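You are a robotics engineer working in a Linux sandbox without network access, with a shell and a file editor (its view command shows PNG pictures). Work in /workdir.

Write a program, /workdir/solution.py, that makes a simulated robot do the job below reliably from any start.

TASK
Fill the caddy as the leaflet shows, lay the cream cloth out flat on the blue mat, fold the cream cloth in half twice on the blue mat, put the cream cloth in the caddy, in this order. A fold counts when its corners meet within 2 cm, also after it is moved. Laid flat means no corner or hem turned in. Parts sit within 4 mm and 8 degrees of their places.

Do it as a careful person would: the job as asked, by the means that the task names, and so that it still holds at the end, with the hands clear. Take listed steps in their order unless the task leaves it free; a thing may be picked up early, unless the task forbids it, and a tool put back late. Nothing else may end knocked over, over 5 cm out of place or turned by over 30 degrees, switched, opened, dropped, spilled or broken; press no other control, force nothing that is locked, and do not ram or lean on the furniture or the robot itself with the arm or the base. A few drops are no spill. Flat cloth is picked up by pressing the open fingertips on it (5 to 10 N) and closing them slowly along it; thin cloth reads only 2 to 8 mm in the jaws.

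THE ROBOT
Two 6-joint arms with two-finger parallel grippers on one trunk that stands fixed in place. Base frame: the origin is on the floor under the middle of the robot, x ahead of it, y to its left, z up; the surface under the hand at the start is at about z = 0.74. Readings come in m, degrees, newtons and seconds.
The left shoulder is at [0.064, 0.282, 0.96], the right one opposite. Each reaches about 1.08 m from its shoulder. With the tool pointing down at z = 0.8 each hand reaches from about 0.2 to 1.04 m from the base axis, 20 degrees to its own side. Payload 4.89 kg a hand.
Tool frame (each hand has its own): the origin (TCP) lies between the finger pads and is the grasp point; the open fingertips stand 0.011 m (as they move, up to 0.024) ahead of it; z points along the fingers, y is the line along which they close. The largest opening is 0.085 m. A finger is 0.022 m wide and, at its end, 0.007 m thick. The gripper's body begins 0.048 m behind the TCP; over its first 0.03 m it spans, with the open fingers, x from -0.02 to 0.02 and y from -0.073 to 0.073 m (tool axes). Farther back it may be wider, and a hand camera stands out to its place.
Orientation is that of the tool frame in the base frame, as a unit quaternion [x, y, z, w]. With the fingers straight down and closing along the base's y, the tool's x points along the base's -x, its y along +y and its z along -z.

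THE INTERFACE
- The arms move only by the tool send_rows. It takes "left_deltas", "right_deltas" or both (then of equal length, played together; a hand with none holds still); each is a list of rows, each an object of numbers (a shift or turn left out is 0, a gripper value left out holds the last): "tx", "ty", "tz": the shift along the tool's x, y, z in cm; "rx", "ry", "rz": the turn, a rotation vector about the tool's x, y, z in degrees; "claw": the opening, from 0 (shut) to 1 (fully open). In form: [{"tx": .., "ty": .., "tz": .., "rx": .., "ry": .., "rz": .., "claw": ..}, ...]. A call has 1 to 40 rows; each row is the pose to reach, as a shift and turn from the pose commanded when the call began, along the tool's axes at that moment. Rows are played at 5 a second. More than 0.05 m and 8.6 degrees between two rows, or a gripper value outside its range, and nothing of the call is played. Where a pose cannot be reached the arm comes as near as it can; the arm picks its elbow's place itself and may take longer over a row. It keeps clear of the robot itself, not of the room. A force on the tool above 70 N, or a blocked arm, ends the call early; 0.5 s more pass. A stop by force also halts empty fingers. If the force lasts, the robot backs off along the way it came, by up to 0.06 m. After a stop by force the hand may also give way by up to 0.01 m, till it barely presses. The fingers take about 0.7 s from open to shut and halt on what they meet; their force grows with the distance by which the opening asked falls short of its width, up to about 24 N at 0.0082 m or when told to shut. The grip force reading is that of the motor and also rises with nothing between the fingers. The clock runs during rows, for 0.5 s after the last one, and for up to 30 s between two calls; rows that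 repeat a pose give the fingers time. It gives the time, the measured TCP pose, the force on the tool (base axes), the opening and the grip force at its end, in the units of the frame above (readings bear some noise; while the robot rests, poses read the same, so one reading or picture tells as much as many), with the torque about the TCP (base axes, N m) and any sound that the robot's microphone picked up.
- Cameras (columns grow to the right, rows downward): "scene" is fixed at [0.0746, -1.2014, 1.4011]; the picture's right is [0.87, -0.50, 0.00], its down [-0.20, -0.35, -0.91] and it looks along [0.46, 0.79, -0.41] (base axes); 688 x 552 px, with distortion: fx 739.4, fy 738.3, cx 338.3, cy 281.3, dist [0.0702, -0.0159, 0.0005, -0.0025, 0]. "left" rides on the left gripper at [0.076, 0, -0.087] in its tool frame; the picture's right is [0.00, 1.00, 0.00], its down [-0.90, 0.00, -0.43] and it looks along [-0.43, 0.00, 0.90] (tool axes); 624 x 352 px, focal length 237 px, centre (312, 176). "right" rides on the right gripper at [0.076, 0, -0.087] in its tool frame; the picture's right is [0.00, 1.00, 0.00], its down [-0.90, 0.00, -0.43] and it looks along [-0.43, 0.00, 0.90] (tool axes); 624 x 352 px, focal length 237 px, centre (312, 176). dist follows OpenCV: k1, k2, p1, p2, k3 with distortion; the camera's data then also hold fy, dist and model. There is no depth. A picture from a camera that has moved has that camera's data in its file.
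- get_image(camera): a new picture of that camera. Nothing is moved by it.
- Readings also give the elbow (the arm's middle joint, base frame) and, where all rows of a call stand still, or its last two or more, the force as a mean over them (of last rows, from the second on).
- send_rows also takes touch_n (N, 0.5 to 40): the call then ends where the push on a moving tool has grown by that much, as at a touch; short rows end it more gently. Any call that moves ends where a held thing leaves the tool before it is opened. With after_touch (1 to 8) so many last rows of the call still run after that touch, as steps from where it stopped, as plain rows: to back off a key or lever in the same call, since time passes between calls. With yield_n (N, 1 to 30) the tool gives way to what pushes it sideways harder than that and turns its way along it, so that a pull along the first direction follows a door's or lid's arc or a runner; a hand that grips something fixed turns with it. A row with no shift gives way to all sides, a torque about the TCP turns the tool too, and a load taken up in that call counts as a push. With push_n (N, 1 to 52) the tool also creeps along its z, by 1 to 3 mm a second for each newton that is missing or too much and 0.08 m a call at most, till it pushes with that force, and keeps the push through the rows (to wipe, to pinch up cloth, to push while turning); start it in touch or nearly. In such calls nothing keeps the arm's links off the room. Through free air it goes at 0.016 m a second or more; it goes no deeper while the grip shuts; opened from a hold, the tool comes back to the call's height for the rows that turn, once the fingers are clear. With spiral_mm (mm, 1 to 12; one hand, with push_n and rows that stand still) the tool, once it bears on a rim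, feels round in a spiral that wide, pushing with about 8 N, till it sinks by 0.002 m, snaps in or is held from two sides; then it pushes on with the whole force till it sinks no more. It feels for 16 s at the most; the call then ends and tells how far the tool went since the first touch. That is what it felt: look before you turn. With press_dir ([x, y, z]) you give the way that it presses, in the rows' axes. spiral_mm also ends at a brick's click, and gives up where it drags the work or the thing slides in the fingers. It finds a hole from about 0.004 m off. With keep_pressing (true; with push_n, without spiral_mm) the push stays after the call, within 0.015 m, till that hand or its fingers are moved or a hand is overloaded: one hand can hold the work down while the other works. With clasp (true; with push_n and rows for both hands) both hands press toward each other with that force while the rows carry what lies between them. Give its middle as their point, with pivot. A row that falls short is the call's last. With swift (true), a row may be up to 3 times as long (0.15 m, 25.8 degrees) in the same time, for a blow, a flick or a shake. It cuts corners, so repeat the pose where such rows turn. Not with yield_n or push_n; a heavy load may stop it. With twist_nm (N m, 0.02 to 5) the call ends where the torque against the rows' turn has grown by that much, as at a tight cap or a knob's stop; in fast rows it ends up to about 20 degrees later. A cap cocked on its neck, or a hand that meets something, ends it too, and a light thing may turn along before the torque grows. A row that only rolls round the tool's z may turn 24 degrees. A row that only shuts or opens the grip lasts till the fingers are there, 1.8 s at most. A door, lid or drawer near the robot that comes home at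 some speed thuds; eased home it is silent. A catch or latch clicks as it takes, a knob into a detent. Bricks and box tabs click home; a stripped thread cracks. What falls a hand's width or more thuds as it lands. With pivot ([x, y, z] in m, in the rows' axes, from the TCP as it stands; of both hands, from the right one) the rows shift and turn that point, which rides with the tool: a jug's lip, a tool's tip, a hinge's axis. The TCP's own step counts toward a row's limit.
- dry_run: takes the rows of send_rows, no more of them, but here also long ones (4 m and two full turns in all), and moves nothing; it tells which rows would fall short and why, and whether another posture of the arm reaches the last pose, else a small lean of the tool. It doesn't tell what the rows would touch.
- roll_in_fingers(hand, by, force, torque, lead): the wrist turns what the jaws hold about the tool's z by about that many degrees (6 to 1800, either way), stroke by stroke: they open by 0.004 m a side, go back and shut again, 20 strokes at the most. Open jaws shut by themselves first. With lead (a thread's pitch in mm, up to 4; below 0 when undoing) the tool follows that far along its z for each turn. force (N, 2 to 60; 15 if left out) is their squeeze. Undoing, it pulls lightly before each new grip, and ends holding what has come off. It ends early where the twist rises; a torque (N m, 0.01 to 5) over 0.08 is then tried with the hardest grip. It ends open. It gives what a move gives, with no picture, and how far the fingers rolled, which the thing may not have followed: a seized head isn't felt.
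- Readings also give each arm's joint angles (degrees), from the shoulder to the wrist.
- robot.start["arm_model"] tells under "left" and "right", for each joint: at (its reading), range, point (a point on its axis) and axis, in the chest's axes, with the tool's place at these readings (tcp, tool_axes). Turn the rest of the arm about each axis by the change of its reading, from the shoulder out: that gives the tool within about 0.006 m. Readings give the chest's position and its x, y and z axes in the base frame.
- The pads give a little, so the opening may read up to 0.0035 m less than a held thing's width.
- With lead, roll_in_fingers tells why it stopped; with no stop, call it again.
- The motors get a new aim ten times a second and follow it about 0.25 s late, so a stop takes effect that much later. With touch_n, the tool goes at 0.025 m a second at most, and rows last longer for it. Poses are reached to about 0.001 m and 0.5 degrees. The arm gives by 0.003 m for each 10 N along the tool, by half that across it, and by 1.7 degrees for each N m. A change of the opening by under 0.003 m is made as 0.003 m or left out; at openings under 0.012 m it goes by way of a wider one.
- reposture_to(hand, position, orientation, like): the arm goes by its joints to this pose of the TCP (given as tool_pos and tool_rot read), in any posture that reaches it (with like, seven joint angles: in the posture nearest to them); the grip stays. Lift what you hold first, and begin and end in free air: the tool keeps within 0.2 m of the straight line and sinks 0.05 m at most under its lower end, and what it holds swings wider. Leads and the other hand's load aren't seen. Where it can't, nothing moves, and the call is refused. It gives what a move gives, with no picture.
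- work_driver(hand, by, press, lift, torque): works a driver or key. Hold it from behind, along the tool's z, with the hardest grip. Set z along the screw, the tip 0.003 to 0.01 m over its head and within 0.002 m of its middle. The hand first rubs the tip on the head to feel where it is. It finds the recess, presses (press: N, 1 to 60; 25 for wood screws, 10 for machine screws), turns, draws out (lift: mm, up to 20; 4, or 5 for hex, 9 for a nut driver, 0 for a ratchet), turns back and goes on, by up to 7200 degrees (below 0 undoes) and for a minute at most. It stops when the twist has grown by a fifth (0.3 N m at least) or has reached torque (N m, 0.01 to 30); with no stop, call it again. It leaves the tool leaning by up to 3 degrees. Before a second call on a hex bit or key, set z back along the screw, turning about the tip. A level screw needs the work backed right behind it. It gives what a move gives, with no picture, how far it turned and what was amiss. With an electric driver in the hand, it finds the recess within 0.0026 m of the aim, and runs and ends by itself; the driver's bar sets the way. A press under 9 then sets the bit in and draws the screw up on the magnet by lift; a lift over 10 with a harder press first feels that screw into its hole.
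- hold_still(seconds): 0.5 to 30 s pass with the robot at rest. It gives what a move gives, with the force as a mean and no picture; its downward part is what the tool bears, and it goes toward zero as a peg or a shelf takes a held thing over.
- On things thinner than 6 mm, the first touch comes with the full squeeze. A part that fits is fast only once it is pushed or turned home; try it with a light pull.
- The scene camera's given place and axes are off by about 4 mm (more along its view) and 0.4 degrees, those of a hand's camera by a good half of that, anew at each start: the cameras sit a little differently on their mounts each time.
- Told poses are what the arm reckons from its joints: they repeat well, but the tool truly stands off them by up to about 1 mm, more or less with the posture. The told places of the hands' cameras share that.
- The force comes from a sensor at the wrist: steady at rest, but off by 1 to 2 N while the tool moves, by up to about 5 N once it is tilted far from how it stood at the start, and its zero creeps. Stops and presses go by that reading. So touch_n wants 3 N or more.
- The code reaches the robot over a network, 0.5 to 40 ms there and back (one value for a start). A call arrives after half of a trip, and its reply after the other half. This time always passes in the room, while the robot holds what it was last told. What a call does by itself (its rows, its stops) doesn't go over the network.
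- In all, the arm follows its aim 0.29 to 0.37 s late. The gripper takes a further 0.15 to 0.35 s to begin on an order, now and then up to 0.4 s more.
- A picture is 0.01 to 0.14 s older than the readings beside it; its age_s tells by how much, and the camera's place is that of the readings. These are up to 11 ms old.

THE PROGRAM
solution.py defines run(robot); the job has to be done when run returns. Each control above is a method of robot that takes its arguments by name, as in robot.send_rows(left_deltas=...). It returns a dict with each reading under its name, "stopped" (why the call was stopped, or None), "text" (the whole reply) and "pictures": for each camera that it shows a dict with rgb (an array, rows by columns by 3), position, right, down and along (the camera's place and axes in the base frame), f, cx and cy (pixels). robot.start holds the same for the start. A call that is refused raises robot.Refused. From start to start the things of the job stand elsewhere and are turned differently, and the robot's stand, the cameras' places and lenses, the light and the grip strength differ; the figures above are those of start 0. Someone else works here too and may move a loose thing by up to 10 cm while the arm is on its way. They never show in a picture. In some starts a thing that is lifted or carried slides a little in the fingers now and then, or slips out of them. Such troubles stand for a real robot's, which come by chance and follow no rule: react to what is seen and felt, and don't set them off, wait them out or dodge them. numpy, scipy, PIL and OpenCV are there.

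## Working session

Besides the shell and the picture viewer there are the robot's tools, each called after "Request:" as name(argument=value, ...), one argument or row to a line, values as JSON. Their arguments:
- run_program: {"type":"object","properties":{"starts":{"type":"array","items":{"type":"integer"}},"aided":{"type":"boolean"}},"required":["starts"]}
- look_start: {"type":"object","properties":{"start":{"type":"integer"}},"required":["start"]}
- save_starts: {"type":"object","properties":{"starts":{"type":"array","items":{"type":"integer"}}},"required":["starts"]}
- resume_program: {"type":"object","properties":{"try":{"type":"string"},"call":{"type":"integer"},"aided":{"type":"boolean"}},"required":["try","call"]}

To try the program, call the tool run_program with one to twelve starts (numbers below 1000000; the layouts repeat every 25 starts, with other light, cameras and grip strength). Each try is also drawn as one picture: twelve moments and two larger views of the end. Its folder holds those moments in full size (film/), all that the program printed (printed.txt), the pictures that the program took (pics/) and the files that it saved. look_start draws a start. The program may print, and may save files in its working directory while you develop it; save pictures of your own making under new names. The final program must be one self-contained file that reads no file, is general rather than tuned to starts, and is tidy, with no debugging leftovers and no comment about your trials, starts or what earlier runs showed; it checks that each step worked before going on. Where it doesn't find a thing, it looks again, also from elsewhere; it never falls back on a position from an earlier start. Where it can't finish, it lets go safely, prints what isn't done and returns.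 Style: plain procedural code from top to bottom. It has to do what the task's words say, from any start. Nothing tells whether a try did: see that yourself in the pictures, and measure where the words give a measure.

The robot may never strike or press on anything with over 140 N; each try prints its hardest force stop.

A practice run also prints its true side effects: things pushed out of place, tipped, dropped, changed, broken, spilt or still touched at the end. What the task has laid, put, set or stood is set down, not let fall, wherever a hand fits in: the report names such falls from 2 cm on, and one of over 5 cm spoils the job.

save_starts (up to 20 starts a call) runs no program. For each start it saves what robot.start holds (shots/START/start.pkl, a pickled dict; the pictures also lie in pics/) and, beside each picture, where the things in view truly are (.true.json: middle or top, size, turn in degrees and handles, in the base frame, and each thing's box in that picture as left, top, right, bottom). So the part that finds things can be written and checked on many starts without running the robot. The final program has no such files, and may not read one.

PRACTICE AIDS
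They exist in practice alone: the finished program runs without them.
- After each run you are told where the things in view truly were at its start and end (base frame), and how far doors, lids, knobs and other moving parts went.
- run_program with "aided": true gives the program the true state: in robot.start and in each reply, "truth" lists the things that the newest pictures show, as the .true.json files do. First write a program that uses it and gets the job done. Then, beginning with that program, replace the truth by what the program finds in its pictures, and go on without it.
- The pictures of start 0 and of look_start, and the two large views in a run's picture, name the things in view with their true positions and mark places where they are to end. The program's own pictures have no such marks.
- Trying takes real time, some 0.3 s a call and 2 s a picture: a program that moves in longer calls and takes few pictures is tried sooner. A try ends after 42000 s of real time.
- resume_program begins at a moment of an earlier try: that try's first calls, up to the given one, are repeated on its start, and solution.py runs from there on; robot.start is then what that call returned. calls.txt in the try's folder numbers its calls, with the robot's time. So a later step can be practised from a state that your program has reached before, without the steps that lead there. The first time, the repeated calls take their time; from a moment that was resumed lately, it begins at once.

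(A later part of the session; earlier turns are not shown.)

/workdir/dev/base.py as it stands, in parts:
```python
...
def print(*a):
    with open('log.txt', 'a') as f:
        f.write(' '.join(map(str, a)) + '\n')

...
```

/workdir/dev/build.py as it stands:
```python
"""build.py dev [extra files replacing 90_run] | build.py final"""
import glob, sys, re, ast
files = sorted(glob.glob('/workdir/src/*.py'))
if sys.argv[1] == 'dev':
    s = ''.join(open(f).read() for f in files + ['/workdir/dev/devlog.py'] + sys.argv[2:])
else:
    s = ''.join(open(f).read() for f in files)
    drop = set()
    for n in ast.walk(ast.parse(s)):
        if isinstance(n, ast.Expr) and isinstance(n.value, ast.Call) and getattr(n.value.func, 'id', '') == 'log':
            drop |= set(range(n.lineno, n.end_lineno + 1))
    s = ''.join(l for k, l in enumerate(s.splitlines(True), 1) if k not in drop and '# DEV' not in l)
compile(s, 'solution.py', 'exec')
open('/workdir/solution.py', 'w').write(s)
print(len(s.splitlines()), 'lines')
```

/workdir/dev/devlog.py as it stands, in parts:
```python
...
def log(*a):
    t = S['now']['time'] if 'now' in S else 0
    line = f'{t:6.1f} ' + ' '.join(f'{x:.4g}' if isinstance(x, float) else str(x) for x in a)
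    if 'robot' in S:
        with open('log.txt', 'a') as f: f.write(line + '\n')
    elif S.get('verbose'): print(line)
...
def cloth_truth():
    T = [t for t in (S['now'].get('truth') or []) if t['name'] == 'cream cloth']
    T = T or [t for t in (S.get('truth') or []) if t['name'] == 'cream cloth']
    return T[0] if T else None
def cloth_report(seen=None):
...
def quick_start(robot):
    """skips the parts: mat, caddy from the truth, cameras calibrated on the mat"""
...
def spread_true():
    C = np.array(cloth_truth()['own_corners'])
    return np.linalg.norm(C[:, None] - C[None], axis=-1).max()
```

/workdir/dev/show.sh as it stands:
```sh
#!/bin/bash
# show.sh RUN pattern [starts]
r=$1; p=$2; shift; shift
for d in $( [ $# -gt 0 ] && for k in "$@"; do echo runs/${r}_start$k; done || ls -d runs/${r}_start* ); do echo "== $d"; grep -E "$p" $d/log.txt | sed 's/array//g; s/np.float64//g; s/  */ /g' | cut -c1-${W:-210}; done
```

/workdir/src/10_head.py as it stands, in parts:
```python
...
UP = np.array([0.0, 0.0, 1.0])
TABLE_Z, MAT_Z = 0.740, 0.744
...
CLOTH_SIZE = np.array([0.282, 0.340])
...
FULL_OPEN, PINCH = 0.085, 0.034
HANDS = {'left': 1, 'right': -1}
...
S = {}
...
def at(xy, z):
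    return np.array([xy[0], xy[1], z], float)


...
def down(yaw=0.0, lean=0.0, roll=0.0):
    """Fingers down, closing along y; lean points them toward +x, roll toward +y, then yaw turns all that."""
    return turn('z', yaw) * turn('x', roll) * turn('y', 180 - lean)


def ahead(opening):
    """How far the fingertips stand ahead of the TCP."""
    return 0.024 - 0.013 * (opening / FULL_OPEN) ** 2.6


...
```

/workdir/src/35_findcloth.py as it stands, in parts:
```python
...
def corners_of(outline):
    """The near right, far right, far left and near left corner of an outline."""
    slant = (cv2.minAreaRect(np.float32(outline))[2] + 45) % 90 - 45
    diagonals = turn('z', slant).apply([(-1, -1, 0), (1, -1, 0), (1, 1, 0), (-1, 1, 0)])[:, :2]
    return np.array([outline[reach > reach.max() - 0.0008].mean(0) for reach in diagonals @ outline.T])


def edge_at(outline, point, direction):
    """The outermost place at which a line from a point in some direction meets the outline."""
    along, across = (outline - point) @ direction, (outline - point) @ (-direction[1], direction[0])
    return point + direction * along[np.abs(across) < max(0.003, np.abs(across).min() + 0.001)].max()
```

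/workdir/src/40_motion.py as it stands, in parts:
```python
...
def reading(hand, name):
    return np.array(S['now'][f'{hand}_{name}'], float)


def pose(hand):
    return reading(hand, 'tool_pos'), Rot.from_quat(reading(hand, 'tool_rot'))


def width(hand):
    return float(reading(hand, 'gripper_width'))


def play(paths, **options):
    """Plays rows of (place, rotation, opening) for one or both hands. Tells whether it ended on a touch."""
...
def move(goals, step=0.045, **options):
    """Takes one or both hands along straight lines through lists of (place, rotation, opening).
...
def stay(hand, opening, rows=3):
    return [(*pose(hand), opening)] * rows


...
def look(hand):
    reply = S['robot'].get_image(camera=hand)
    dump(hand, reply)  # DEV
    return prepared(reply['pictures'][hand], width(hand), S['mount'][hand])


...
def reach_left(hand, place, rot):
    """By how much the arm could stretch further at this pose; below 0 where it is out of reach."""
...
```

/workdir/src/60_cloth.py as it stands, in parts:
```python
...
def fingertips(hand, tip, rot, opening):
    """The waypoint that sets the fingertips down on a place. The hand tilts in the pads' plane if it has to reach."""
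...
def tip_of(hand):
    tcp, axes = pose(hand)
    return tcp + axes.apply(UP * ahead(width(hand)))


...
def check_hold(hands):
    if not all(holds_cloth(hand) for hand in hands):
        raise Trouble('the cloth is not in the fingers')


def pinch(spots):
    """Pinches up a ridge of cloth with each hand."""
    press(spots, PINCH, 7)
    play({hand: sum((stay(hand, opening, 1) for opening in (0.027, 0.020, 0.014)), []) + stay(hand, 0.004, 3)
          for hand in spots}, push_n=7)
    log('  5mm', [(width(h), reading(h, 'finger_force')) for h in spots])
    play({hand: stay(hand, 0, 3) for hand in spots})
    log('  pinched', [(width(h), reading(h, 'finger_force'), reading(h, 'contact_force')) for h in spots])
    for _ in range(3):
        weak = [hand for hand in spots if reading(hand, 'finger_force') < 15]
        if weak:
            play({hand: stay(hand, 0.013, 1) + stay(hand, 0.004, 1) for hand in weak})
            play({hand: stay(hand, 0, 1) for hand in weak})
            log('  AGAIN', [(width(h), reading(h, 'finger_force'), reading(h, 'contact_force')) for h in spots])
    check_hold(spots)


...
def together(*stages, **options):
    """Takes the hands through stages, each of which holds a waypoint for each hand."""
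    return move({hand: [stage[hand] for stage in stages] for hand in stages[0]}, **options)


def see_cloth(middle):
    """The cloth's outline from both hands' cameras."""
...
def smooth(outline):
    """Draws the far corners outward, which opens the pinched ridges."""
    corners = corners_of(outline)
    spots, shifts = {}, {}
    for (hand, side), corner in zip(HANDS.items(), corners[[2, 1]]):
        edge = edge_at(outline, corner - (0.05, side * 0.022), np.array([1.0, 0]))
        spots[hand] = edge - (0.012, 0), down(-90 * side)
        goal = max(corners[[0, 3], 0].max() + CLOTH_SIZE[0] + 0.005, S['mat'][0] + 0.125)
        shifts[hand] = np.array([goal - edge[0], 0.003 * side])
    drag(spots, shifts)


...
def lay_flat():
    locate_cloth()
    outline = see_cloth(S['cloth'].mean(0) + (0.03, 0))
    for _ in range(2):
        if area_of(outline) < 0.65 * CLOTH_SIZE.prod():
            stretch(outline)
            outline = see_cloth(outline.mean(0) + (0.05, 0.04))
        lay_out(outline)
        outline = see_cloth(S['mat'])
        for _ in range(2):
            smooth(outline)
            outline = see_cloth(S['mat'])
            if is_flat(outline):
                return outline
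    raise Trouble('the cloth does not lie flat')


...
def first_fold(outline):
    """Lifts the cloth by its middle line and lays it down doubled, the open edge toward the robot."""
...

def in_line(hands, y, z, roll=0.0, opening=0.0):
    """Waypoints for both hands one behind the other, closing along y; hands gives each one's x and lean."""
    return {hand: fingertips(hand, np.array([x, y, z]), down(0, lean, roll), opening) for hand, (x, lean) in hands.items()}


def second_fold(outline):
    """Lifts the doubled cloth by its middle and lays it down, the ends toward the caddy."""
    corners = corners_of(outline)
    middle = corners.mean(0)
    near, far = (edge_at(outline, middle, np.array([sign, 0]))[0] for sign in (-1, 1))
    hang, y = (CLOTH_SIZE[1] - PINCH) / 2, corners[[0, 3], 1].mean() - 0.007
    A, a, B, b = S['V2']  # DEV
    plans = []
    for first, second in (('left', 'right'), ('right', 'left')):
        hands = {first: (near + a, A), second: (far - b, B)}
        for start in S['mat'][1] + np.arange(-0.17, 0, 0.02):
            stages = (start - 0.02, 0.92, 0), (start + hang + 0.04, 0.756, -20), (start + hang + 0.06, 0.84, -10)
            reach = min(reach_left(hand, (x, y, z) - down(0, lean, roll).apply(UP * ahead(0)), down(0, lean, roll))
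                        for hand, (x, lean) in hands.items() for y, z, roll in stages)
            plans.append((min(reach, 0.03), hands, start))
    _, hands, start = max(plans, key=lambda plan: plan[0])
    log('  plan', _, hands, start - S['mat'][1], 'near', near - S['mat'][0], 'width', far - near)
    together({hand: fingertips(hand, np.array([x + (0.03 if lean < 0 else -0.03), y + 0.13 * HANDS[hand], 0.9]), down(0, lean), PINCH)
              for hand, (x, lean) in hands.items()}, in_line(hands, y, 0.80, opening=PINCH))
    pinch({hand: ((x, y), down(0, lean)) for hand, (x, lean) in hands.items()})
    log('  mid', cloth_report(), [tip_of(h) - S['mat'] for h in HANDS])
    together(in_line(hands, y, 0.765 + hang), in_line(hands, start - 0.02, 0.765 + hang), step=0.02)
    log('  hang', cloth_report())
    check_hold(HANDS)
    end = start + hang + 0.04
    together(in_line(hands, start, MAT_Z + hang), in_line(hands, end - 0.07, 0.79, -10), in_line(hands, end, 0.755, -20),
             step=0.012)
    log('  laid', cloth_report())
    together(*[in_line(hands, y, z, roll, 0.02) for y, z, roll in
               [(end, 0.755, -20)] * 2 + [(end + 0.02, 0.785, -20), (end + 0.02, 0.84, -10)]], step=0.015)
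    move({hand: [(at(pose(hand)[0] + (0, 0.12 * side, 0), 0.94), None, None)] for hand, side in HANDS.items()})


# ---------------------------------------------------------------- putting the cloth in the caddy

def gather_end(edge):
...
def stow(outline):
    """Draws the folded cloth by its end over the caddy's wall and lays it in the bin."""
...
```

```bash
cd /workdir && python3 - <<'E'
import re
p='src/60_cloth.py'; s=open(p).read()
s=s.replace("""    log('  5mm', [(width(h), reading(h, 'finger_force')) for h in spots])
    play({hand: stay(hand, 0, 3) for hand in spots})
""","""    log('  5mm', [(width(h), reading(h, 'finger_force')) for h in spots])
    eased = {hand: (pose(hand)[0] + UP * 0.0003 * (reading(hand, 'contact_force')[2] - 1), pose(hand)[1]) for hand in spots}
    play({hand: [(*eased[hand], opening) for opening in (0.004, 0.004, 0.004, 0, 0, 0)] for hand in spots})
""")
s=s.replace("""        shifts[hand] = np.array([goal - edge[0], 0.003 * side])
""","""        shifts[hand] = np.array([goal - edge[0], side * min(0.005 + slack / 2, 0.02)])
""")
s=s.replace("""    spots, shifts = {}, {}
    for (hand, side), corner in zip(HANDS.items(), corners[[2, 1]]):""","""    spots, shifts, slack = {}, {}, CLOTH_SIZE[1] - (corners[2, 1] - corners[1, 1])
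    for (hand, side), corner in zip(HANDS.items(), corners[[2, 1]]):""")
s=s.replace("""        for _ in range(2):
            smooth(outline)""","""        for _ in range(3):
            smooth(outline)""")
a=s.index('def in_line'); b=s.index('# ---------------------------------------------------------------- putting the cloth')
s=s[:a]+'''def in_line(hands, y, z, roll=0.0, opening=0.0):
    """Waypoints for both hands one behind the other, closing along y; hands gives each one's x, shift in y and lean."""
    return {hand: fingertips(hand, np.array([x, y + shift, z]), down(0, lean, roll), opening)
            for hand, (x, shift, lean) in hands.items()}


def second_fold(outline):
    """Lifts the doubled cloth by its middle and lays it down, the ends toward the caddy."""
    corners = corners_of(outline)
    middle = corners.mean(0)
    near, far = (edge_at(outline, middle, np.array([sign, 0]))[0] for sign in (-1, 1))
    hang, y = (CLOTH_SIZE[1] - PINCH) / 2, corners[[0, 3], 1].mean() - 0.007
    A, a, B, b, skew = S['V2']  # DEV
    travel = hang + 0.085
    plans = []
    for first, second in (('left', 'right'), ('right', 'left')):
        hands = {first: (near + a, 0, A), second: (far - b, skew, B)}
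        for start in S['mat'][1] + np.arange(-0.19, -0.06, 0.02):
            stages = (start, 0.92, 0), (start + travel, 0.756, -20), (start + travel + 0.02, 0.84, -10)
            reach = min(reach_left(hand, (x, y, z) - down(0, lean, roll).apply(UP * ahead(0)), down(0, lean, roll))
                        for hand, (x, _, lean) in hands.items() for y, z, roll in stages)
            plans.append((min(reach, 0.03), hands, start))
    _, hands, start = max(plans, key=lambda plan: plan[0])
    log('  plan', _, list(hands), start - S['mat'][1], 'near', near - S['mat'][0], 'width', far - near)
    together({hand: fingertips(hand, np.array([x + (0.03 if x > middle[0] else -0.03), y + 0.13 * HANDS[hand], 0.9]),
                               down(0, lean), PINCH)
              for hand, (x, _, lean) in hands.items()}, in_line(hands, y, 0.80, opening=PINCH))
    look(list(hands)[0])  # DEV
    pinch({hand: ((x, y + shift), down(0, lean)) for hand, (x, shift, lean) in hands.items()})
    log('  mid', cloth_report(), [tip_of(h) - S['mat'] for h in HANDS])
    together(in_line(hands, y, 0.765 + hang), in_line(hands, start, 0.762 + hang), step=0.02)
    log('  hang', cloth_report())
    check_hold(HANDS)
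    end = start + travel
    together(in_line(hands, start + 0.07, MAT_Z + hang - 0.004), in_line(hands, end - 0.06, 0.79, -10),
             in_line(hands, end, 0.755, -20), step=0.012)
    log('  laid', cloth_report())
    together(*[in_line(hands, y, z, roll, 0.02) for y, z, roll in
               [(end, 0.755, -20)] * 2 + [(end + 0.02, 0.785, -20), (end + 0.02, 0.84, -10)]], step=0.015)
    move({hand: [(at(pose(hand)[0] + (0, 0.12 * side, 0), 0.94), None, None)] for hand, side in HANDS.items()})


'''+s[b:]
open(p,'w').write(s)
E
cat > dev/t20.py <<'E'
exec(open('/workdir/dev/lib.py').read())
for mx,my in [(.675,-.105),(.675,-.005),(.725,-.055),(.675,-.055),(.625,-.105),(.775,-.055),(.625,-.155),(.725,-.155),(.675,.045),(.775,-.105),(.725,.045),(.675,-.155),(.625,-.055)]:
    near,far=mx-.169,mx-.026; out=[]
    for first, second in (('left', 'right'), ('right', 'left')):
        hands = {first: (near -.003, 0, -2), second: (far - .018, 0, -22)}; plans=[]
        travel=.153+.085
        for start in my + np.arange(-0.19, -0.06, 0.02):
            stages = (start, 0.92, 0), (start + travel, 0.756, -20), (start + travel + 0.02, 0.84, -10)
            reach = min(reach_left(hand, (x, y, z) - down(0, lean, roll).apply(UP * ahead(0)), down(0, lean, roll))
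                        for hand, (x, _, lean) in hands.items() for y, z, roll in stages)
            plans.append((round(min(reach,.03),3),round(start-my,2)))
        out.append(max(plans,key=lambda p:p[0]))
    print(mx,my,[tuple(map(float,o)) for o in out])
E
python3 dev/t20.py
```

```text
0.675 -0.105 [(0.03, -0.19), (-0.01, -0.07)]
0.675 -0.005 [(0.03, -0.19), (0.03, -0.09)]
0.725 -0.055 [(0.03, -0.19), (-0.018, -0.07)]
0.675 -0.055 [(0.03, -0.19), (0.021, -0.07)]
0.625 -0.105 [(0.03, -0.19), (0.026, -0.07)]
0.775 -0.055 [(-0.006, -0.19), (-0.057, -0.07)]
0.625 -0.155 [(0.03, -0.17), (-0.008, -0.07)]
0.725 -0.155 [(0.03, -0.11), (-0.078, -0.07)]
0.675 0.045 [(0.012, -0.19), (0.03, -0.15)]
0.775 -0.105 [(0.006, -0.17), (-0.086, -0.07)]
0.725 0.045 [(-0.026, -0.19), (0.03, -0.07)]
0.675 -0.155 [(0.03, -0.15), (-0.042, -0.07)]
0.625 -0.055 [(0.03, -0.19), (0.03, -0.11)]
```

```bash
cd /workdir && cat > dev/c1.py <<'E'

def run(robot):
    quick_start(robot)
    n = int(os.getcwd().split('start')[-1])
    k = STARTS.index(n)
    S['V2'] = [(-2, -0.003, -22, 0.018, 0.0025), (-2, -0.003, -22, 0.018, 0.005), (5, 0.014, -18, 0.018, 0.0025)][k % 3]
    S['V3'] = (0.757, -0.06)
    log('VARIANT', S['V2'], S['V3'])
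    try:
        outline = lay_flat()
        log('FOLD1'); first_fold(outline)
        outline = see_cloth(S['mat'] - (0.09, 0, 0))
        log('FOLD2'); second_fold(outline)
        outline = see_cloth(np.array(cloth_truth()['own_corners']).mean(0) + (0.07, 0.08, 0))
        if spread_true() < 0.05:
            log('STOW'); stow(outline)
    except Trouble as trouble:
        log('GAVE UP', trouble)
STARTS = [4, 9, 18, 20, 29, 34, 43, 45, 54, 59, 68, 70]
E
python3 dev/build.py dev dev/c1.py
```

```text
1418 lines
```

Request:
run_program(
  starts=[4,9,18,20,29,34,43,45,54,59,68,70],
  aided=true,
)

```text
start 4: the program ran to its end; ended at 143 s after 70 calls; force stops 0; side effects: none; picture: runs/043_start4/film.png
truly, at the start (base frame, m): blue starch bottle middle [0.716, 0.271, 0.803], turned 68.0 degrees; yellow stain stick middle [0.926, 0.381, 0.786], turned 6.0 degrees; round clothes brush middle [0.797, 0.227, 0.793], turned 91.0 degrees; green lint roll middle [0.858, 0.297, 0.79], turned -24.0 degrees; orange stopper middle [0.736, 0.377, 0.752], turned -155.0 degrees; cream cloth middle [0.567, 0.287, 0.739], its own corners [[0.445, 0.455, 0.701], [0.443, 0.12, 0.715], [0.709, 0.124, 0.745], [0.696, 0.456, 0.741]], 94% lying open; blue mat top [0.675, -0.055, 0.744], turned -90.0 degrees; caddy top [0.623, -0.425, 0.744], turned -90.0 degrees; caddy middle [0.66, -0.425, 0.772], turned -90.0 degrees
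truly, at the end (base frame, m): blue starch bottle middle [0.716, 0.271, 0.803], turned 68.0 degrees; yellow stain stick middle [0.926, 0.381, 0.786], turned 6.0 degrees; round clothes brush middle [0.797, 0.227, 0.793], turned 91.0 degrees; green lint roll middle [0.858, 0.297, 0.79], turned -24.0 degrees; orange stopper middle [0.736, 0.377, 0.752], turned -155.0 degrees; cream cloth middle [0.621, -0.434, 0.753], its own corners [[0.562, -0.511, 0.746], [0.579, -0.514, 0.748], [0.578, -0.507, 0.745], [0.569, -0.511, 0.748]], 23% lying open; blue mat top [0.675, -0.055, 0.744], turned -90.0 degrees; caddy top [0.623, -0.425, 0.744], turned -90.0 degrees; caddy middle [0.66, -0.425, 0.772], turned -90.0 degrees

start 9: the program ran to its end; ended at 137 s after 71 calls; force stops 0; side effects: none; picture: runs/043_start9/film.png
truly, at the start (base frame, m): blue starch bottle middle [0.924, 0.105, 0.803], turned -161.0 degrees; yellow stain stick middle [0.784, 0.079, 0.786], turned 73.0 degrees; round clothes brush middle [0.828, 0.219, 0.793], turned -81.0 degrees; green lint roll middle [0.817, 0.144, 0.79], turned 40.0 degrees; orange stopper middle [0.915, 0.241, 0.752], turned -5.0 degrees; cream cloth middle [0.639, 0.214, 0.74], its own corners [[0.511, 0.404, 0.741], [0.489, 0.065, 0.719], [0.758, 0.03, 0.745], [0.791, 0.369, 0.741]], 100% lying open; blue mat top [0.725, -0.155, 0.744], turned -90.0 degrees; caddy top [0.673, -0.525, 0.744], turned -90.0 degrees
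truly, at the end (base frame, m): blue starch bottle middle [0.924, 0.105, 0.803], turned -161.0 degrees; yellow stain stick middle [0.784, 0.079, 0.786], turned 73.0 degrees; round clothes brush middle [0.828, 0.219, 0.793], turned -81.0 degrees; green lint roll middle [0.817, 0.144, 0.79], turned 40.0 degrees; orange stopper middle [0.915, 0.241, 0.752], turned -5.0 degrees; cream cloth middle [0.678, -0.535, 0.753], its own corners [[0.612, -0.61, 0.746], [0.631, -0.605, 0.748], [0.633, -0.604, 0.746], [0.62, -0.607, 0.752]], 24% lying open; blue mat top [0.725, -0.155, 0.744], turned -90.0 degrees; caddy top [0.673, -0.525, 0.744], turned -90.0 degrees; caddy middle [0.71, -0.525, 0.772], turned -90.0 degrees

start 18: the program ran to its end; ended at 150 s after 72 calls; force stops 0; side effects: none; picture: runs/043_start18/film.png
truly, at the start (base frame, m): blue starch bottle middle [0.941, 0.138, 0.803], turned 56.0 degrees; yellow stain stick middle [0.891, 0.354, 0.786], turned -137.0 degrees; round clothes brush middle [0.9, 0.267, 0.793], turned 124.0 degrees; green lint roll middle [0.96, 0.354, 0.79], turned 3.0 degrees; orange stopper middle [0.848, 0.174, 0.752], turned -172.0 degrees; cream cloth middle [0.667, 0.247, 0.739], its own corners [[0.544, 0.43, 0.715], [0.547, 0.09, 0.698], [0.795, 0.07, 0.745], [0.809, 0.411, 0.741]], 96% lying open; blue mat top [0.775, -0.105, 0.744], turned -90.0 degrees; caddy top [0.723, -0.475, 0.744], turned -90.0 degrees
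truly, at the end (base frame, m): blue starch bottle middle [0.941, 0.138, 0.803], turned 56.0 degrees; yellow stain stick middle [0.891, 0.354, 0.786], turned -137.0 degrees; round clothes brush middle [0.9, 0.267, 0.793], turned 124.0 degrees; green lint roll middle [0.96, 0.354, 0.79], turned 3.0 degrees; orange stopper middle [0.848, 0.174, 0.752], turned -172.0 degrees; cream cloth middle [0.706, -0.49, 0.752], its own corners [[0.656, -0.573, 0.746], [0.661, -0.579, 0.77], [0.671, -0.576, 0.745], [0.675, -0.569, 0.746]], 24% lying open; blue mat top [0.775, -0.105, 0.744], turned -90.0 degrees; caddy top [0.723, -0.475, 0.744], turned -90.0 degrees; caddy middle [0.76, -0.475, 0.772], turned -90.0 degrees

start 20: the program ran to its end; ended at 147 s after 72 calls; force stops 0; side effects: none; picture: runs/043_start20/film.png
truly, at the start (base frame, m): blue starch bottle middle [0.93, 0.282, 0.803], turned 66.0 degrees; yellow stain stick middle [0.836, 0.348, 0.786], turned -12.0 degrees; round clothes brush middle [1.017, 0.3, 0.793], turned 179.0 degrees; green lint roll middle [0.861, 0.459, 0.79], turned 57.0 degrees; orange stopper middle [0.775, 0.333, 0.752], turned 77.0 degrees; cream cloth middle [0.623, 0.387, 0.74], its own corners [[0.493, 0.566, 0.716], [0.491, 0.226, 0.713], [0.757, 0.215, 0.745], [0.761, 0.555, 0.741]], 100% lying open; blue mat top [0.725, 0.045, 0.744], turned -90.0 degrees; caddy top [0.673, -0.325, 0.744], turned -90.0 degrees; caddy middle [0.71, -0.325, 0.772], turned -90.0 degrees
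truly, at the end (base frame, m): blue starch bottle middle [0.93, 0.282, 0.803], turned 66.0 degrees; yellow stain stick middle [0.836, 0.348, 0.786], turned -12.0 degrees; round clothes brush middle [1.017, 0.3, 0.793], turned 179.0 degrees; orange stopper middle [0.775, 0.333, 0.752], turned 77.0 degrees; cream cloth middle [0.654, -0.338, 0.752], its own corners [[0.612, -0.416, 0.746], [0.622, -0.422, 0.751], [0.617, -0.425, 0.746], [0.61, -0.415, 0.763]], 24% lying open; blue mat top [0.725, 0.045, 0.744], turned -90.0 degrees; caddy top [0.673, -0.325, 0.744], turned -90.0 degrees; caddy middle [0.71, -0.325, 0.772], turned -90.0 degrees

start 29: the program ran to its end; ended at 96 s after 53 calls; force stops 0; side effects: pressing cloth is still touched; picture: runs/043_start29/film.png
truly, at the start (base frame, m): blue starch bottle middle [0.716, 0.271, 0.803], turned 68.0 degrees; yellow stain stick middle [0.926, 0.381, 0.786], turned 6.0 degrees; round clothes brush middle [0.797, 0.227, 0.793], turned 91.0 degrees; green lint roll middle [0.858, 0.297, 0.79], turned -24.0 degrees; orange stopper middle [0.736, 0.377, 0.752], turned -155.0 degrees; cream cloth middle [0.567, 0.287, 0.739], its own corners [[0.445, 0.455, 0.701], [0.443, 0.12, 0.715], [0.709, 0.124, 0.745], [0.696, 0.456, 0.741]], 94% lying open; blue mat top [0.675, -0.055, 0.744], turned -90.0 degrees; caddy top [0.623, -0.425, 0.744], turned -90.0 degrees; caddy middle [0.66, -0.425, 0.772], turned -90.0 degrees
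truly, at the end (base frame, m): blue starch bottle middle [0.716, 0.271, 0.803], turned 68.0 degrees; yellow stain stick middle [0.926, 0.381, 0.786], turned 6.0 degrees; round clothes brush middle [0.797, 0.227, 0.793], turned 91.0 degrees; green lint roll middle [0.858, 0.297, 0.79], turned -24.0 degrees; orange stopper middle [0.736, 0.377, 0.752], turned -155.0 degrees; cream cloth middle [0.582, -0.052, 0.747], its own corners [[0.514, 0.11, 0.745], [0.517, -0.203, 0.745], [0.52, -0.205, 0.745], [0.517, 0.1, 0.745]], 46% lying open; blue mat top [0.675, -0.055, 0.744], turned -90.0 degrees; caddy top [0.623, -0.425, 0.744], turned -90.0 degrees; leaflet middle [1.007, -0.036, 0.873], turned -90.0 degrees; caddy middle [0.66, -0.425, 0.772], turned -90.0 degrees

start 34: the program ran to its end; ended at 38 s after 23 calls; force stops 0; side effects: pressing cloth is still touched; picture: runs/043_start34/film.png
truly, at the start (base frame, m): blue starch bottle middle [0.924, 0.105, 0.803], turned -161.0 degrees; yellow stain stick middle [0.784, 0.079, 0.786], turned 73.0 degrees; round clothes brush middle [0.828, 0.219, 0.793], turned -81.0 degrees; green lint roll middle [0.817, 0.144, 0.79], turned 40.0 degrees; orange stopper middle [0.915, 0.241, 0.752], turned -5.0 degrees; cream cloth middle [0.639, 0.214, 0.74], its own corners [[0.511, 0.404, 0.741], [0.489, 0.065, 0.719], [0.758, 0.03, 0.745], [0.791, 0.369, 0.741]], 100% lying open; blue mat top [0.725, -0.155, 0.744], turned -90.0 degrees; caddy top [0.673, -0.525, 0.744], turned -90.0 degrees
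truly, at the end (base frame, m): blue starch bottle middle [0.924, 0.105, 0.803], turned -161.0 degrees; yellow stain stick middle [0.784, 0.079, 0.786], turned 73.0 degrees; round clothes brush middle [0.828, 0.219, 0.793], turned -81.0 degrees; green lint roll middle [0.817, 0.144, 0.79], turned 40.0 degrees; orange stopper middle [0.915, 0.241, 0.752], turned -5.0 degrees; cream cloth middle [0.658, 0.219, 0.742], its own corners [[0.553, 0.417, 0.741], [0.495, 0.08, 0.739], [0.748, 0.034, 0.745], [0.775, 0.369, 0.741]], 91% lying open; blue mat top [0.725, -0.155, 0.744], turned -90.0 degrees; caddy top [0.673, -0.525, 0.744], turned -90.0 degrees; leaflet middle [1.049, -0.188, 0.873], turned -94.0 degrees

start 43: the program ran to its end; ended at 38 s after 23 calls; force stops 0; side effects: pressing cloth is still touched; picture: runs/043_start43/film.png
truly, at the start (base frame, m): blue starch bottle middle [0.941, 0.137, 0.803], turned 56.0 degrees; yellow stain stick middle [0.891, 0.354, 0.786], turned -137.0 degrees; round clothes brush middle [0.9, 0.267, 0.793], turned 124.0 degrees; green lint roll middle [0.96, 0.353, 0.79], turned 3.0 degrees; orange stopper middle [0.848, 0.174, 0.752], turned -172.0 degrees; cream cloth middle [0.668, 0.247, 0.739], its own corners [[0.544, 0.43, 0.715], [0.547, 0.09, 0.698], [0.795, 0.07, 0.745], [0.809, 0.411, 0.741]], 96% lying open; blue mat top [0.775, -0.105, 0.744], turned -90.0 degrees; caddy top [0.723, -0.475, 0.744], turned -90.0 degrees
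truly, at the end (base frame, m): blue starch bottle middle [0.941, 0.137, 0.803], turned 56.0 degrees; yellow stain stick middle [0.891, 0.354, 0.786], turned -137.0 degrees; round clothes brush middle [0.9, 0.267, 0.793], turned 124.0 degrees; green lint roll middle [0.96, 0.353, 0.79], turned 3.0 degrees; orange stopper middle [0.848, 0.174, 0.752], turned -172.0 degrees; cream cloth middle [0.675, 0.247, 0.741], its own corners [[0.543, 0.431, 0.733], [0.54, 0.09, 0.715], [0.778, 0.071, 0.745], [0.81, 0.406, 0.741]], 94% lying open; blue mat top [0.775, -0.105, 0.744], turned -90.0 degrees; caddy top [0.723, -0.475, 0.744], turned -90.0 degrees; leaflet middle [1.132, -0.101, 0.873], turned -96.0 degrees

start 45: the program ran to its end; ended at 159 s after 74 calls; force stops 0; side effects: none; picture: runs/043_start45/film.png
truly, at the start (base frame, m): blue starch bottle middle [0.93, 0.282, 0.803], turned 66.0 degrees; yellow stain stick middle [0.836, 0.348, 0.786], turned -12.0 degrees; round clothes brush middle [1.017, 0.3, 0.793], turned 179.0 degrees; green lint roll middle [0.861, 0.459, 0.79], turned 57.0 degrees; orange stopper middle [0.775, 0.333, 0.752], turned 77.0 degrees; cream cloth middle [0.623, 0.387, 0.74], its own corners [[0.493, 0.566, 0.716], [0.491, 0.226, 0.713], [0.757, 0.215, 0.745], [0.761, 0.555, 0.741]], 100% lying open; blue mat top [0.725, 0.045, 0.744], turned -90.0 degrees; caddy top [0.673, -0.325, 0.744], turned -90.0 degrees
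truly, at the end (base frame, m): blue starch bottle middle [0.93, 0.282, 0.803], turned 66.0 degrees; yellow stain stick middle [0.836, 0.348, 0.786], turned -12.0 degrees; round clothes brush middle [1.017, 0.3, 0.793], turned 179.0 degrees; green lint roll middle [0.861, 0.459, 0.79], turned 57.0 degrees; orange stopper middle [0.775, 0.333, 0.752], turned 77.0 degrees; cream cloth middle [0.657, -0.321, 0.752], its own corners [[0.565, -0.236, 0.775], [0.606, -0.426, 0.757], [0.613, -0.428, 0.746], [0.627, -0.405, 0.766]], 31% lying open; blue mat top [0.725, 0.045, 0.744], turned -90.0 degrees; caddy top [0.673, -0.325, 0.744], turned -90.0 degrees; caddy middle [0.71, -0.325, 0.772], turned -90.0 degrees

start 54: the program ran to its end; ended at 142 s after 70 calls; force stops 0; side effects: none; picture: runs/043_start54/film.png
truly, at the start (base frame, m): blue starch bottle middle [0.716, 0.271, 0.803], turned 68.0 degrees; yellow stain stick middle [0.926, 0.381, 0.786], turned 6.0 degrees; round clothes brush middle [0.797, 0.227, 0.793], turned 91.0 degrees; green lint roll middle [0.858, 0.297, 0.79], turned -24.0 degrees; orange stopper middle [0.736, 0.377, 0.752], turned -155.0 degrees; cream cloth middle [0.567, 0.287, 0.739], its own corners [[0.445, 0.455, 0.701], [0.443, 0.12, 0.715], [0.709, 0.124, 0.745], [0.696, 0.456, 0.741]], 94% lying open; blue mat top [0.675, -0.055, 0.744], turned -90.0 degrees; caddy top [0.623, -0.425, 0.744], turned -90.0 degrees; caddy middle [0.66, -0.425, 0.772], turned -90.0 degrees
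truly, at the end (base frame, m): blue starch bottle middle [0.716, 0.271, 0.803], turned 68.0 degrees; yellow stain stick middle [0.926, 0.381, 0.786], turned 6.0 degrees; round clothes brush middle [0.797, 0.227, 0.793], turned 91.0 degrees; green lint roll middle [0.858, 0.297, 0.79], turned -24.0 degrees; orange stopper middle [0.736, 0.377, 0.752], turned -155.0 degrees; cream cloth middle [0.61, -0.09, 0.751], its own corners [[0.528, -0.169, 0.745], [0.508, -0.146, 0.745], [0.65, -0.195, 0.747], [0.623, -0.18, 0.745]], 32% lying open; blue mat top [0.675, -0.055, 0.744], turned -90.0 degrees; caddy top [0.623, -0.425, 0.744], turned -90.0 degrees; caddy middle [0.66, -0.425, 0.772], turned -90.0 degrees; leaflet middle [1.007, -0.036, 0.873], turned -90.0 degrees

start 59: the program ran to its end; ended at 47 s after 25 calls; force stops 0; side effects: pressing cloth is still touched; picture: runs/043_start59/film.png
truly, at the start (base frame, m): blue starch bottle middle [0.924, 0.105, 0.803], turned -161.0 degrees; yellow stain stick middle [0.784, 0.079, 0.786], turned 73.0 degrees; round clothes brush middle [0.828, 0.219, 0.793], turned -81.0 degrees; green lint roll middle [0.817, 0.144, 0.79], turned 40.0 degrees; orange stopper middle [0.915, 0.241, 0.752], turned -5.0 degrees; cream cloth middle [0.639, 0.214, 0.74], its own corners [[0.511, 0.404, 0.741], [0.489, 0.065, 0.719], [0.758, 0.03, 0.745], [0.791, 0.369, 0.741]], 100% lying open; blue mat top [0.725, -0.155, 0.744], turned -90.0 degrees; caddy top [0.673, -0.525, 0.744], turned -90.0 degrees; caddy middle [0.71, -0.525, 0.772], turned -90.0 degrees
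truly, at the end (base frame, m): blue starch bottle middle [0.924, 0.105, 0.803], turned -161.0 degrees; yellow stain stick middle [0.784, 0.079, 0.786], turned 73.0 degrees; round clothes brush middle [0.828, 0.219, 0.793], turned -81.0 degrees; green lint roll middle [0.817, 0.144, 0.79], turned 40.0 degrees; orange stopper middle [0.915, 0.241, 0.752], turned -5.0 degrees; cream cloth middle [0.651, 0.215, 0.741], its own corners [[0.529, 0.406, 0.741], [0.494, 0.066, 0.737], [0.767, 0.036, 0.745], [0.768, 0.374, 0.741]], 97% lying open; blue mat top [0.725, -0.155, 0.744], turned -90.0 degrees; caddy top [0.673, -0.525, 0.744], turned -90.0 degrees; leaflet middle [1.049, -0.188, 0.873], turned -94.0 degrees

start 68: the program ran to its end; ended at 134 s after 78 calls; force stops 1, the hardest at 70 N; side effects: none; picture: runs/043_start68/film.png
truly, at the start (base frame, m): blue starch bottle middle [0.941, 0.137, 0.803], turned 56.0 degrees; yellow stain stick middle [0.891, 0.354, 0.786], turned -137.0 degrees; round clothes brush middle [0.9, 0.267, 0.793], turned 124.0 degrees; green lint roll middle [0.96, 0.353, 0.79], turned 3.0 degrees; orange stopper middle [0.848, 0.174, 0.752], turned -172.0 degrees; cream cloth middle [0.668, 0.247, 0.739], its own corners [[0.544, 0.43, 0.715], [0.547, 0.09, 0.698], [0.795, 0.07, 0.745], [0.809, 0.411, 0.741]], 96% lying open; blue mat top [0.775, -0.105, 0.744], turned -90.0 degrees; caddy top [0.723, -0.475, 0.744], turned -90.0 degrees
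truly, at the end (base frame, m): blue starch bottle middle [0.942, 0.138, 0.803], turned 55.0 degrees; yellow stain stick middle [0.891, 0.354, 0.786], turned -137.0 degrees; round clothes brush middle [0.9, 0.267, 0.793], turned 124.0 degrees; green lint roll middle [0.96, 0.353, 0.79], turned 3.0 degrees; orange stopper middle [0.848, 0.174, 0.752], turned -172.0 degrees; cream cloth middle [0.817, -0.083, 0.745], its own corners [[0.687, 0.105, 0.745], [0.663, -0.236, 0.745], [0.937, -0.265, 0.745], [0.935, 0.07, 0.745]], 97% lying open; blue mat top [0.775, -0.105, 0.744], turned -90.0 degrees; caddy top [0.723, -0.475, 0.744], turned -90.0 degrees; leaflet middle [1.132, -0.101, 0.873], turned -96.0 degrees; caddy middle [0.76, -0.475, 0.772], turned -90.0 degrees

start 70: the program ran to its end; ended at 141 s after 64 calls; force stops 0; side effects: none; picture: runs/043_start70/film.png
truly, at the start (base frame, m): blue starch bottle middle [0.93, 0.282, 0.803], turned 66.0 degrees; yellow stain stick middle [0.836, 0.348, 0.786], turned -12.0 degrees; round clothes brush middle [1.017, 0.3, 0.793], turned 179.0 degrees; green lint roll middle [0.861, 0.459, 0.79], turned 57.0 degrees; orange stopper middle [0.775, 0.333, 0.752], turned 77.0 degrees; cream cloth middle [0.623, 0.387, 0.74], its own corners [[0.493, 0.566, 0.716], [0.491, 0.226, 0.713], [0.757, 0.215, 0.745], [0.761, 0.555, 0.741]], 100% lying open; blue mat top [0.725, 0.045, 0.744], turned -90.0 degrees; caddy top [0.673, -0.325, 0.744], turned -90.0 degrees
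truly, at the end (base frame, m): blue starch bottle middle [0.93, 0.282, 0.803], turned 66.0 degrees; yellow stain stick middle [0.836, 0.348, 0.786], turned -12.0 degrees; round clothes brush middle [1.017, 0.3, 0.793], turned 179.0 degrees; green lint roll middle [0.861, 0.459, 0.79], turned 57.0 degrees; orange stopper middle [0.775, 0.333, 0.752], turned 77.0 degrees; cream cloth middle [0.631, 0.104, 0.751], its own corners [[0.589, 0.01, 0.745], [0.552, 0.042, 0.746], [0.551, 0.027, 0.745], [0.597, 0.01, 0.746]], 27% lying open; blue mat top [0.725, 0.045, 0.744], turned -90.0 degrees; caddy top [0.673, -0.325, 0.744], turned -90.0 degrees; caddy middle [0.71, -0.325, 0.772], turned -90.0 degrees; leaflet middle [1.063, -0.058, 0.873], turned -86.0 degrees
```

```bash
cd /workdir && W=170 dev/show.sh 043 'VARIANT|5mm|pinched|AGAIN|GAVE|sides \[|FOLD' | sed 's/(\[[^]]*\])//g' | cut -c1-110; W=170 dev/show.sh 043 'VARIANT|FOLD2|mid |hang|cloth .*(at |PAIRS)|END|gathered' | awk '/==/{p=0;print} /FOLD2/{p=1;next} p' | sed 's/true.*PAIRS/PAIRS/'
```

```text
== runs/043_start18
 21.5 VARIANT (5, 0.014, -18, 0.018, 0.0025) (0.757, -0.06)
 34.3 5mm [(0.0045, (1.8)), (0.0035, (3.3))]
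 41.0 pinched [(0.0019, (27.), ), (0.0032, (3.4), )]
 44.0 AGAIN [(0.0019, (27.4), ), (0.0019, (26.5), )]
 70.2 sides [340.5444 274.0292 336.0134 276.6306]
 70.2 FOLD1
 77.2 5mm [(0.0038, (1.8)), (0.0035, (2.1))]
 79.4 pinched [(0.0019, (26.3), ), (0.0019, (27.2), )]
 92.1 FOLD2
 103.5 5mm [(0.0035, (2.3)), (0.0058, (7.7))]
 106.0 pinched [(0.0019, (27.4), ), (0.0029, (26.7), )]
== runs/043_start20
 20.1 VARIANT (-2, -0.003, -22, 0.018, 0.0025) (0.757, -0.06)
 33.5 5mm [(0.0037, (3.9)), (0.0037, (0.))]
 36.4 pinched [(0.0015, (36.5), ), (0.0015, (36.7), )]
 66.5 sides [337.5033 279.2579 338. 277.7382]
 66.5 FOLD1
 73.2 5mm [(0.0033, (2.8)), (0.003, (2.8))]
 75.4 pinched [(0.0019, (36.6), ), (0.0019, (36.2), )]
 89.0 FOLD2
 99.1 5mm [(0.0033, (2.)), (0.0037, (2.3))]
 101.3 pinched [(0.0015, (36.7), ), (0.0015, (36.7), )]
== runs/043_start29
 19.9 VARIANT (-2, -0.003, -22, 0.018, 0.005) (0.757, -0.06)
 33.3 5mm [(0.004, (3.1)), (0.0048, (2.9))]
 35.5 pinched [(0.002, (30.6), ), (0.0015, (30.6), )]
 62.6 sides [336.5093 278.5112 332.5034 279.5756]
 62.6 FOLD1
 69.2 5mm [(0.0035, (1.5)), (0.0033, (2.9))]
 71.4 pinched [(0.002, (30.7), ), (0.002, (30.8), )]
 84.3 FOLD2
 93.8 5mm [(0.0029, (1.5)), (0.0044, (3.1))]
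 96.0 pinched [(0.0, (24.4), ), (0.002, (30.8), )]
 96.0 GAVE UP the cloth is not in the fingers
== runs/043_start34
 21.7 VARIANT (5, 0.014, -18, 0.018, 0.0025) (0.757, -0.06)
 35.6 5mm [(0.004, (2.2)), (0.0048, (2.6))]
 37.9 pinched [(0.0016, (33.3), ), (0.0, (26.6), )]
 37.9 GAVE UP the cloth is not in the fingers
== runs/043_start4
 20.3 VARIANT (-2, -0.003, -22, 0.018, 0.0025) (0.757, -0.06)
 33.3 5mm [(0.0043, (2.4)), (0.0036, (3.4))]
 35.9 pinched [(0.0017, (33.6), ), (0.0017, (34.1), )]
 64.2 sides [337. 281.064 337.0534 275.0654]
 64.2 FOLD1
 70.8 5mm [(0.0031, (2.2)), (0.0031, (4.8))]
 73.1 pinched [(0.0019, (33.3), ), (0.0019, (33.9), )]
 85.8 FOLD2
 95.8 5mm [(0.0029, (1.3)), (0.0043, (3.6))]
 98.0 pinched [(0.0012, (33.8), ), (0.0017, (34.1), )]
== runs/043_start43
 20.4 VARIANT (-2, -0.003, -22, 0.018, 0.0025) (0.757, -0.06)
 35.6 5mm [(0.004, (2.4)), (0.0036, (0.))]
 37.9 pinched [(0.0, (24.), ), (0.002, (29.9), )]
 37.9 GAVE UP the cloth is not in the fingers
== runs/043_start45
 19.1 VARIANT (-2, -0.003, -22, 0.018, 0.005) (0.757, -0.06)
 32.0 5mm [(0.0028, (5.4)), (0.0036, (4.6))]
 38.6 pinched [(0.0025, (4.9), ), (0.0036, (3.8), )]
 46.9 AGAIN [(0.0017, (39.9), ), (0.002, (39.8), )]
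 73.3 sides [338.5181 280.7784 334.024 281.5138]
 73.3 FOLD1
 80.0 5mm [(0.0025, (2.5)), (0.0036, (2.))]
 82.2 pinched [(0.002, (40.), ), (0.002, (40.1), )]
 94.7 FOLD2
 105.0 5mm [(0.0039, (2.)), (0.0053, (6.3))]
 111.6 pinched [(0.0011, (39.7), ), (0.0048, (5.4), )]
 115.2 AGAIN [(0.0011, (39.6), ), (0.002, (40.), )]
== runs/043_start54
 19.5 VARIANT (5, 0.014, -18, 0.018, 0.0025) (0.757, -0.06)
 37.6 5mm [(0.0039, (4.)), (0.0045, (2.8))]
 44.2 pinched [(0.0039, (3.6), ), (0.0015, (33.), )]
 47.5 AGAIN [(0.0015, (32.2), ), (0.0015, (33.), )]
 76.6 sides [338.5159 247.3964 338. 279.4029]
 87.8 sides [336.0134 280.5111 336.5449 278.0072]
 87.8 FOLD1
 95.2 5mm [(0.0039, (1.2)), (0.0039, (0.))]
 97.5 pinched [(0.0021, (32.2), ), (0.0021, (32.5), )]
 110.4 FOLD2
 120.3 5mm [(0.0036, (0.1)), (0.0045, (1.7))]
 122.6 pinched [(0.0015, (32.6), ), (0.0015, (32.7), )]
== runs/043_start59
 19.8 VARIANT (-2, -0.003, -22, 0.018, 0.0025) (0.757, -0.06)
 37.2 5mm [(0.0028, (5.)), (0.0024, (0.))]
 43.9 pinched [(0.0028, (4.), ), (0.0, (28.9), )]
 47.5 AGAIN [(0.0016, (35.3), ), (0.0, (28.8), )]
 47.5 GAVE UP the cloth is not in the fingers
== runs/043_start68
 20.5 VARIANT (-2, -0.003, -22, 0.018, 0.005) (0.757, -0.06)
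 34.8 5mm [(0.0041, (2.)), (0.0037, (3.))]
 37.1 pinched [(0.0011, (42.4), ), (0.0019, (43.), )]
 65.6 sides [340.6325 278.8772 327.0237 252.116 ]
 76.8 sides [338.3826 278.6999 328.2767 249.5144]
 89.8 sides [337.5474 279.3199 329. 250.06 ]
 97.9 5mm [(0.0037, (2.3)), (0.0044, (3.1))]
 100.4 pinched [(0.0015, (43.1), ), (0.0015, (42.1), )]
 131.6 sides [339.8842 277.0221 331.1827 264.5997]
 134.0 GAVE UP stopped in row 7 (left hand): the force on the tool passed its limit at 70 N (the readings are 
== runs/043_start70
 19.9 VARIANT (5, 0.014, -18, 0.018, 0.0025) (0.757, -0.06)
 32.8 5mm [(0.0038, (1.7)), (0.0028, (6.3))]
 39.5 pinched [(0.0018, (34.1), ), (0.0028, (5.7), )]
 43.0 AGAIN [(0.0018, (33.6), ), (0.0021, (33.7), )]
 72.0 sides [337.0371 278.931 336.0238 277.9901]
 72.0 FOLD1
 80.9 5mm [(0.0035, (1.4)), (0.0038, (0.1))]
 83.1 pinched [(0.0021, (33.8), ), (0.0021, (33.7), )]
 96.1 FOLD2
 112.2 5mm [(0.0053, (5.9)), (0.0038, (0.))]
 118.8 pinched [(0.0049, (4.8), ), (0.001, (33.9), )]
 122.3 AGAIN [(0.0018, (33.8), ), (0.001, (34.4), )]
== runs/043_start9
 19.1 VARIANT (-2, -0.003, -22, 0.018, 0.005) (0.757, -0.06)
 31.5 5mm [(0.004, (2.6)), (0.004, (0.1))]
 33.7 pinched [(0.0015, (43.), ), (0.0019, (42.8), )]
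 60.5 sides [340.5033 280.0286 335.0955 273.6649]
 60.5 FOLD1
 66.7 5mm [(0.004, (3.7)), (0.004, (1.3))]
 69.0 pinched [(0.0019, (43.), ), (0.0019, (42.7), )]
 81.8 FOLD2
 91.4 5mm [(0.0037, (3.7)), (0.0043, (3.9))]
 93.6 pinched [(0.0015, (42.7), ), (0.0015, (43.3), )]
== runs/043_start18
 106.0 mid PAIRS [ 1. 11.] [-11. 7.] [([-0.1525, -0.0007, 0.0022]), ([-0.046 , 
 110.2 hang at [-152, -158, 17] [[-4, -24, 14], [4, -5, -6], [5, 2, -3], [-4, 27, -5]] top 0.926 SPREAD 54
 125.4 cloth 0.02269 at [-149, -81, 2] [[-3, 5, 1], [0, -8, 0], [10, -2, -1], [-8, 5, -1]] top 0.77 SPREAD 19
 136.6 gathered 0.0051 5.5 at [-139, -58, 17] [[-6, 14, 28], [3, -6, -10], [7, 1, -9], [-4, -10, -8]] top 0.789 SPREAD 44
 150.0 END at [-109, -469, 8] [[-5, -5, 18], [5, -2, -7], [9, 5, -6], [-10, 1, -6]] top 0.782 SPREAD 30
== runs/043_start20
 101.3 mid PAIRS [-2. 10.] [ 1. 12.] [([-0.0446, 0.001 , 0.0046]), ([-0.1717, -
 104.6 hang at [-146, -79, 15] [[11, -14, 2], [-1, -17, -3], [-10, 15, 3], [0, 17, -2]] top 0.934 SPREAD 36
 119.2 cloth 0.02322 at [-150, 17, 2] [[14, -8, 0], [-2, -9, -1], [-5, 12, 0], [-6, 6, -1]] top 0.777 SPREAD 28
 131.9 gathered 0.0044 10.0 at [-146, 54, 15] [[7, 0, -7], [-5, -5, -6], [2, 6, 12], [-2, -1, 0]] top 0.777 SPREAD 22
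 147.0 END at [-110, -464, 7] [[7, -3, 0], [2, -6, -5], [-5, 5, 12], [-3, 4, -5]] top 0.775 SPREAD 21
== runs/043_start29
== runs/043_start34
== runs/043_start4
 98.0 mid PAIRS [-1. 4.] [-4. 10.] [([-0.1691, -0.0001, 0.0019]), ([-0.0458, 0
 102.8 hang at [-151, -184, 11] [[4, -17, 3], [9, -10, -5], [-3, 10, 2], [-9, 16, 1]] top 0.927 SPREAD 36
 117.9 cloth 0.02446 at [-147, -111, 2] [[6, -2, 1], [9, -7, -1], [-4, 3, 0], [-13, 6, -1]] top 0.761 SPREAD 26
 129.3 gathered 0.0065 24.3 at [-141, -79, 7] [[9, 2, -3], [5, 4, -5], [-2, -2, 3], [-12, -4, 3]] top 0.779 SPREAD 22
 142.8 END at [-103, -456, 3] [[7, -3, 1], [6, 4, -2], [-3, 0, 1], [-10, 0, -1]] top 0.788 SPREAD 17
== runs/043_start43
== runs/043_start45
 115.2 mid PAIRS [-3. 9.] [-1. 12.] [([-0.044 , 0.0025, 0.0058]), ([-0.1698, -
 118.5 hang at [-144, -72, 17] [[-10, -25, 12], [-4, -28, -4], [0, 6, 0], [13, 48, -6]] top 0.933 SPREAD 79
 133.1 cloth 0.02234 at [-140, 21, 1] [[-14, 0, 1], [-12, -14, 0], [10, 6, 0], [16, 9, 0]] top 0.773 SPREAD 36
 144.5 gathered 0.0059 7.7 at [-135, 46, 18] [[-12, -4, 13], [-12, -4, -6], [13, 15, 9], [11, -8, -17]] top 0.779 SPREAD 38
 159.4 END PAIRS [-7. 2.] [-62. 169.]
== runs/043_start54
 122.6 mid PAIRS [-11. 14.] [-6. 8.] [([-0.1517, 0.0003, 0.0021]), ([-0.0457, 
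 127.0 hang PAIRS [-121. -77.] [-74. -59.]
== runs/043_start59
== runs/043_start68
== runs/043_start70
 122.3 mid PAIRS [ 2. 15.] [-12. 6.] [([-0.0463, 0.0018, 0.0051]), ([-0.1528, 
 126.0 hang at [-157, -101, 16] [[-19, -16, 21], [-20, -1, 4], [23, 2, -13], [15, 14, -12]] top 0.926 SPREAD 57
 141.2 cloth 0.02341 at [-153, -23, 2] [[-20, 20, 0], [-21, 5, -1], [25, -12, 0], [17, -12, -1]] top 0.781 SPREAD 55
== runs/043_start9
 93.6 mid PAIRS [-4. 4.] [ 1. 17.] [([-0.169 , 0.0004, 0.0017]), ([-0.0463, 0.
 97.2 hang at [-152, -106, 13] [[10, -20, 0], [9, -19, -3], [-8, 16, 4], [-11, 23, -1]] top 0.927 SPREAD 47
 111.7 cloth 0.02391 at [-156, -21, 1] [[12, -8, 0], [13, -8, 0], [-6, 10, 1], [-18, 6, 0]] top 0.771 SPREAD 34
 122.6 gathered 0.0043 43.2 at [-152, 11, 4] [[7, 5, 2], [8, 6, -1], [-4, -3, 3], [-12, -6, -3]] top 0.773 SPREAD 24
 136.9 END at [-101, -452, 4] [[7, 2, 0], [9, 3, -2], [-4, 0, 4], [-12, -3, -2]] top 0.773 SPREAD 22
```

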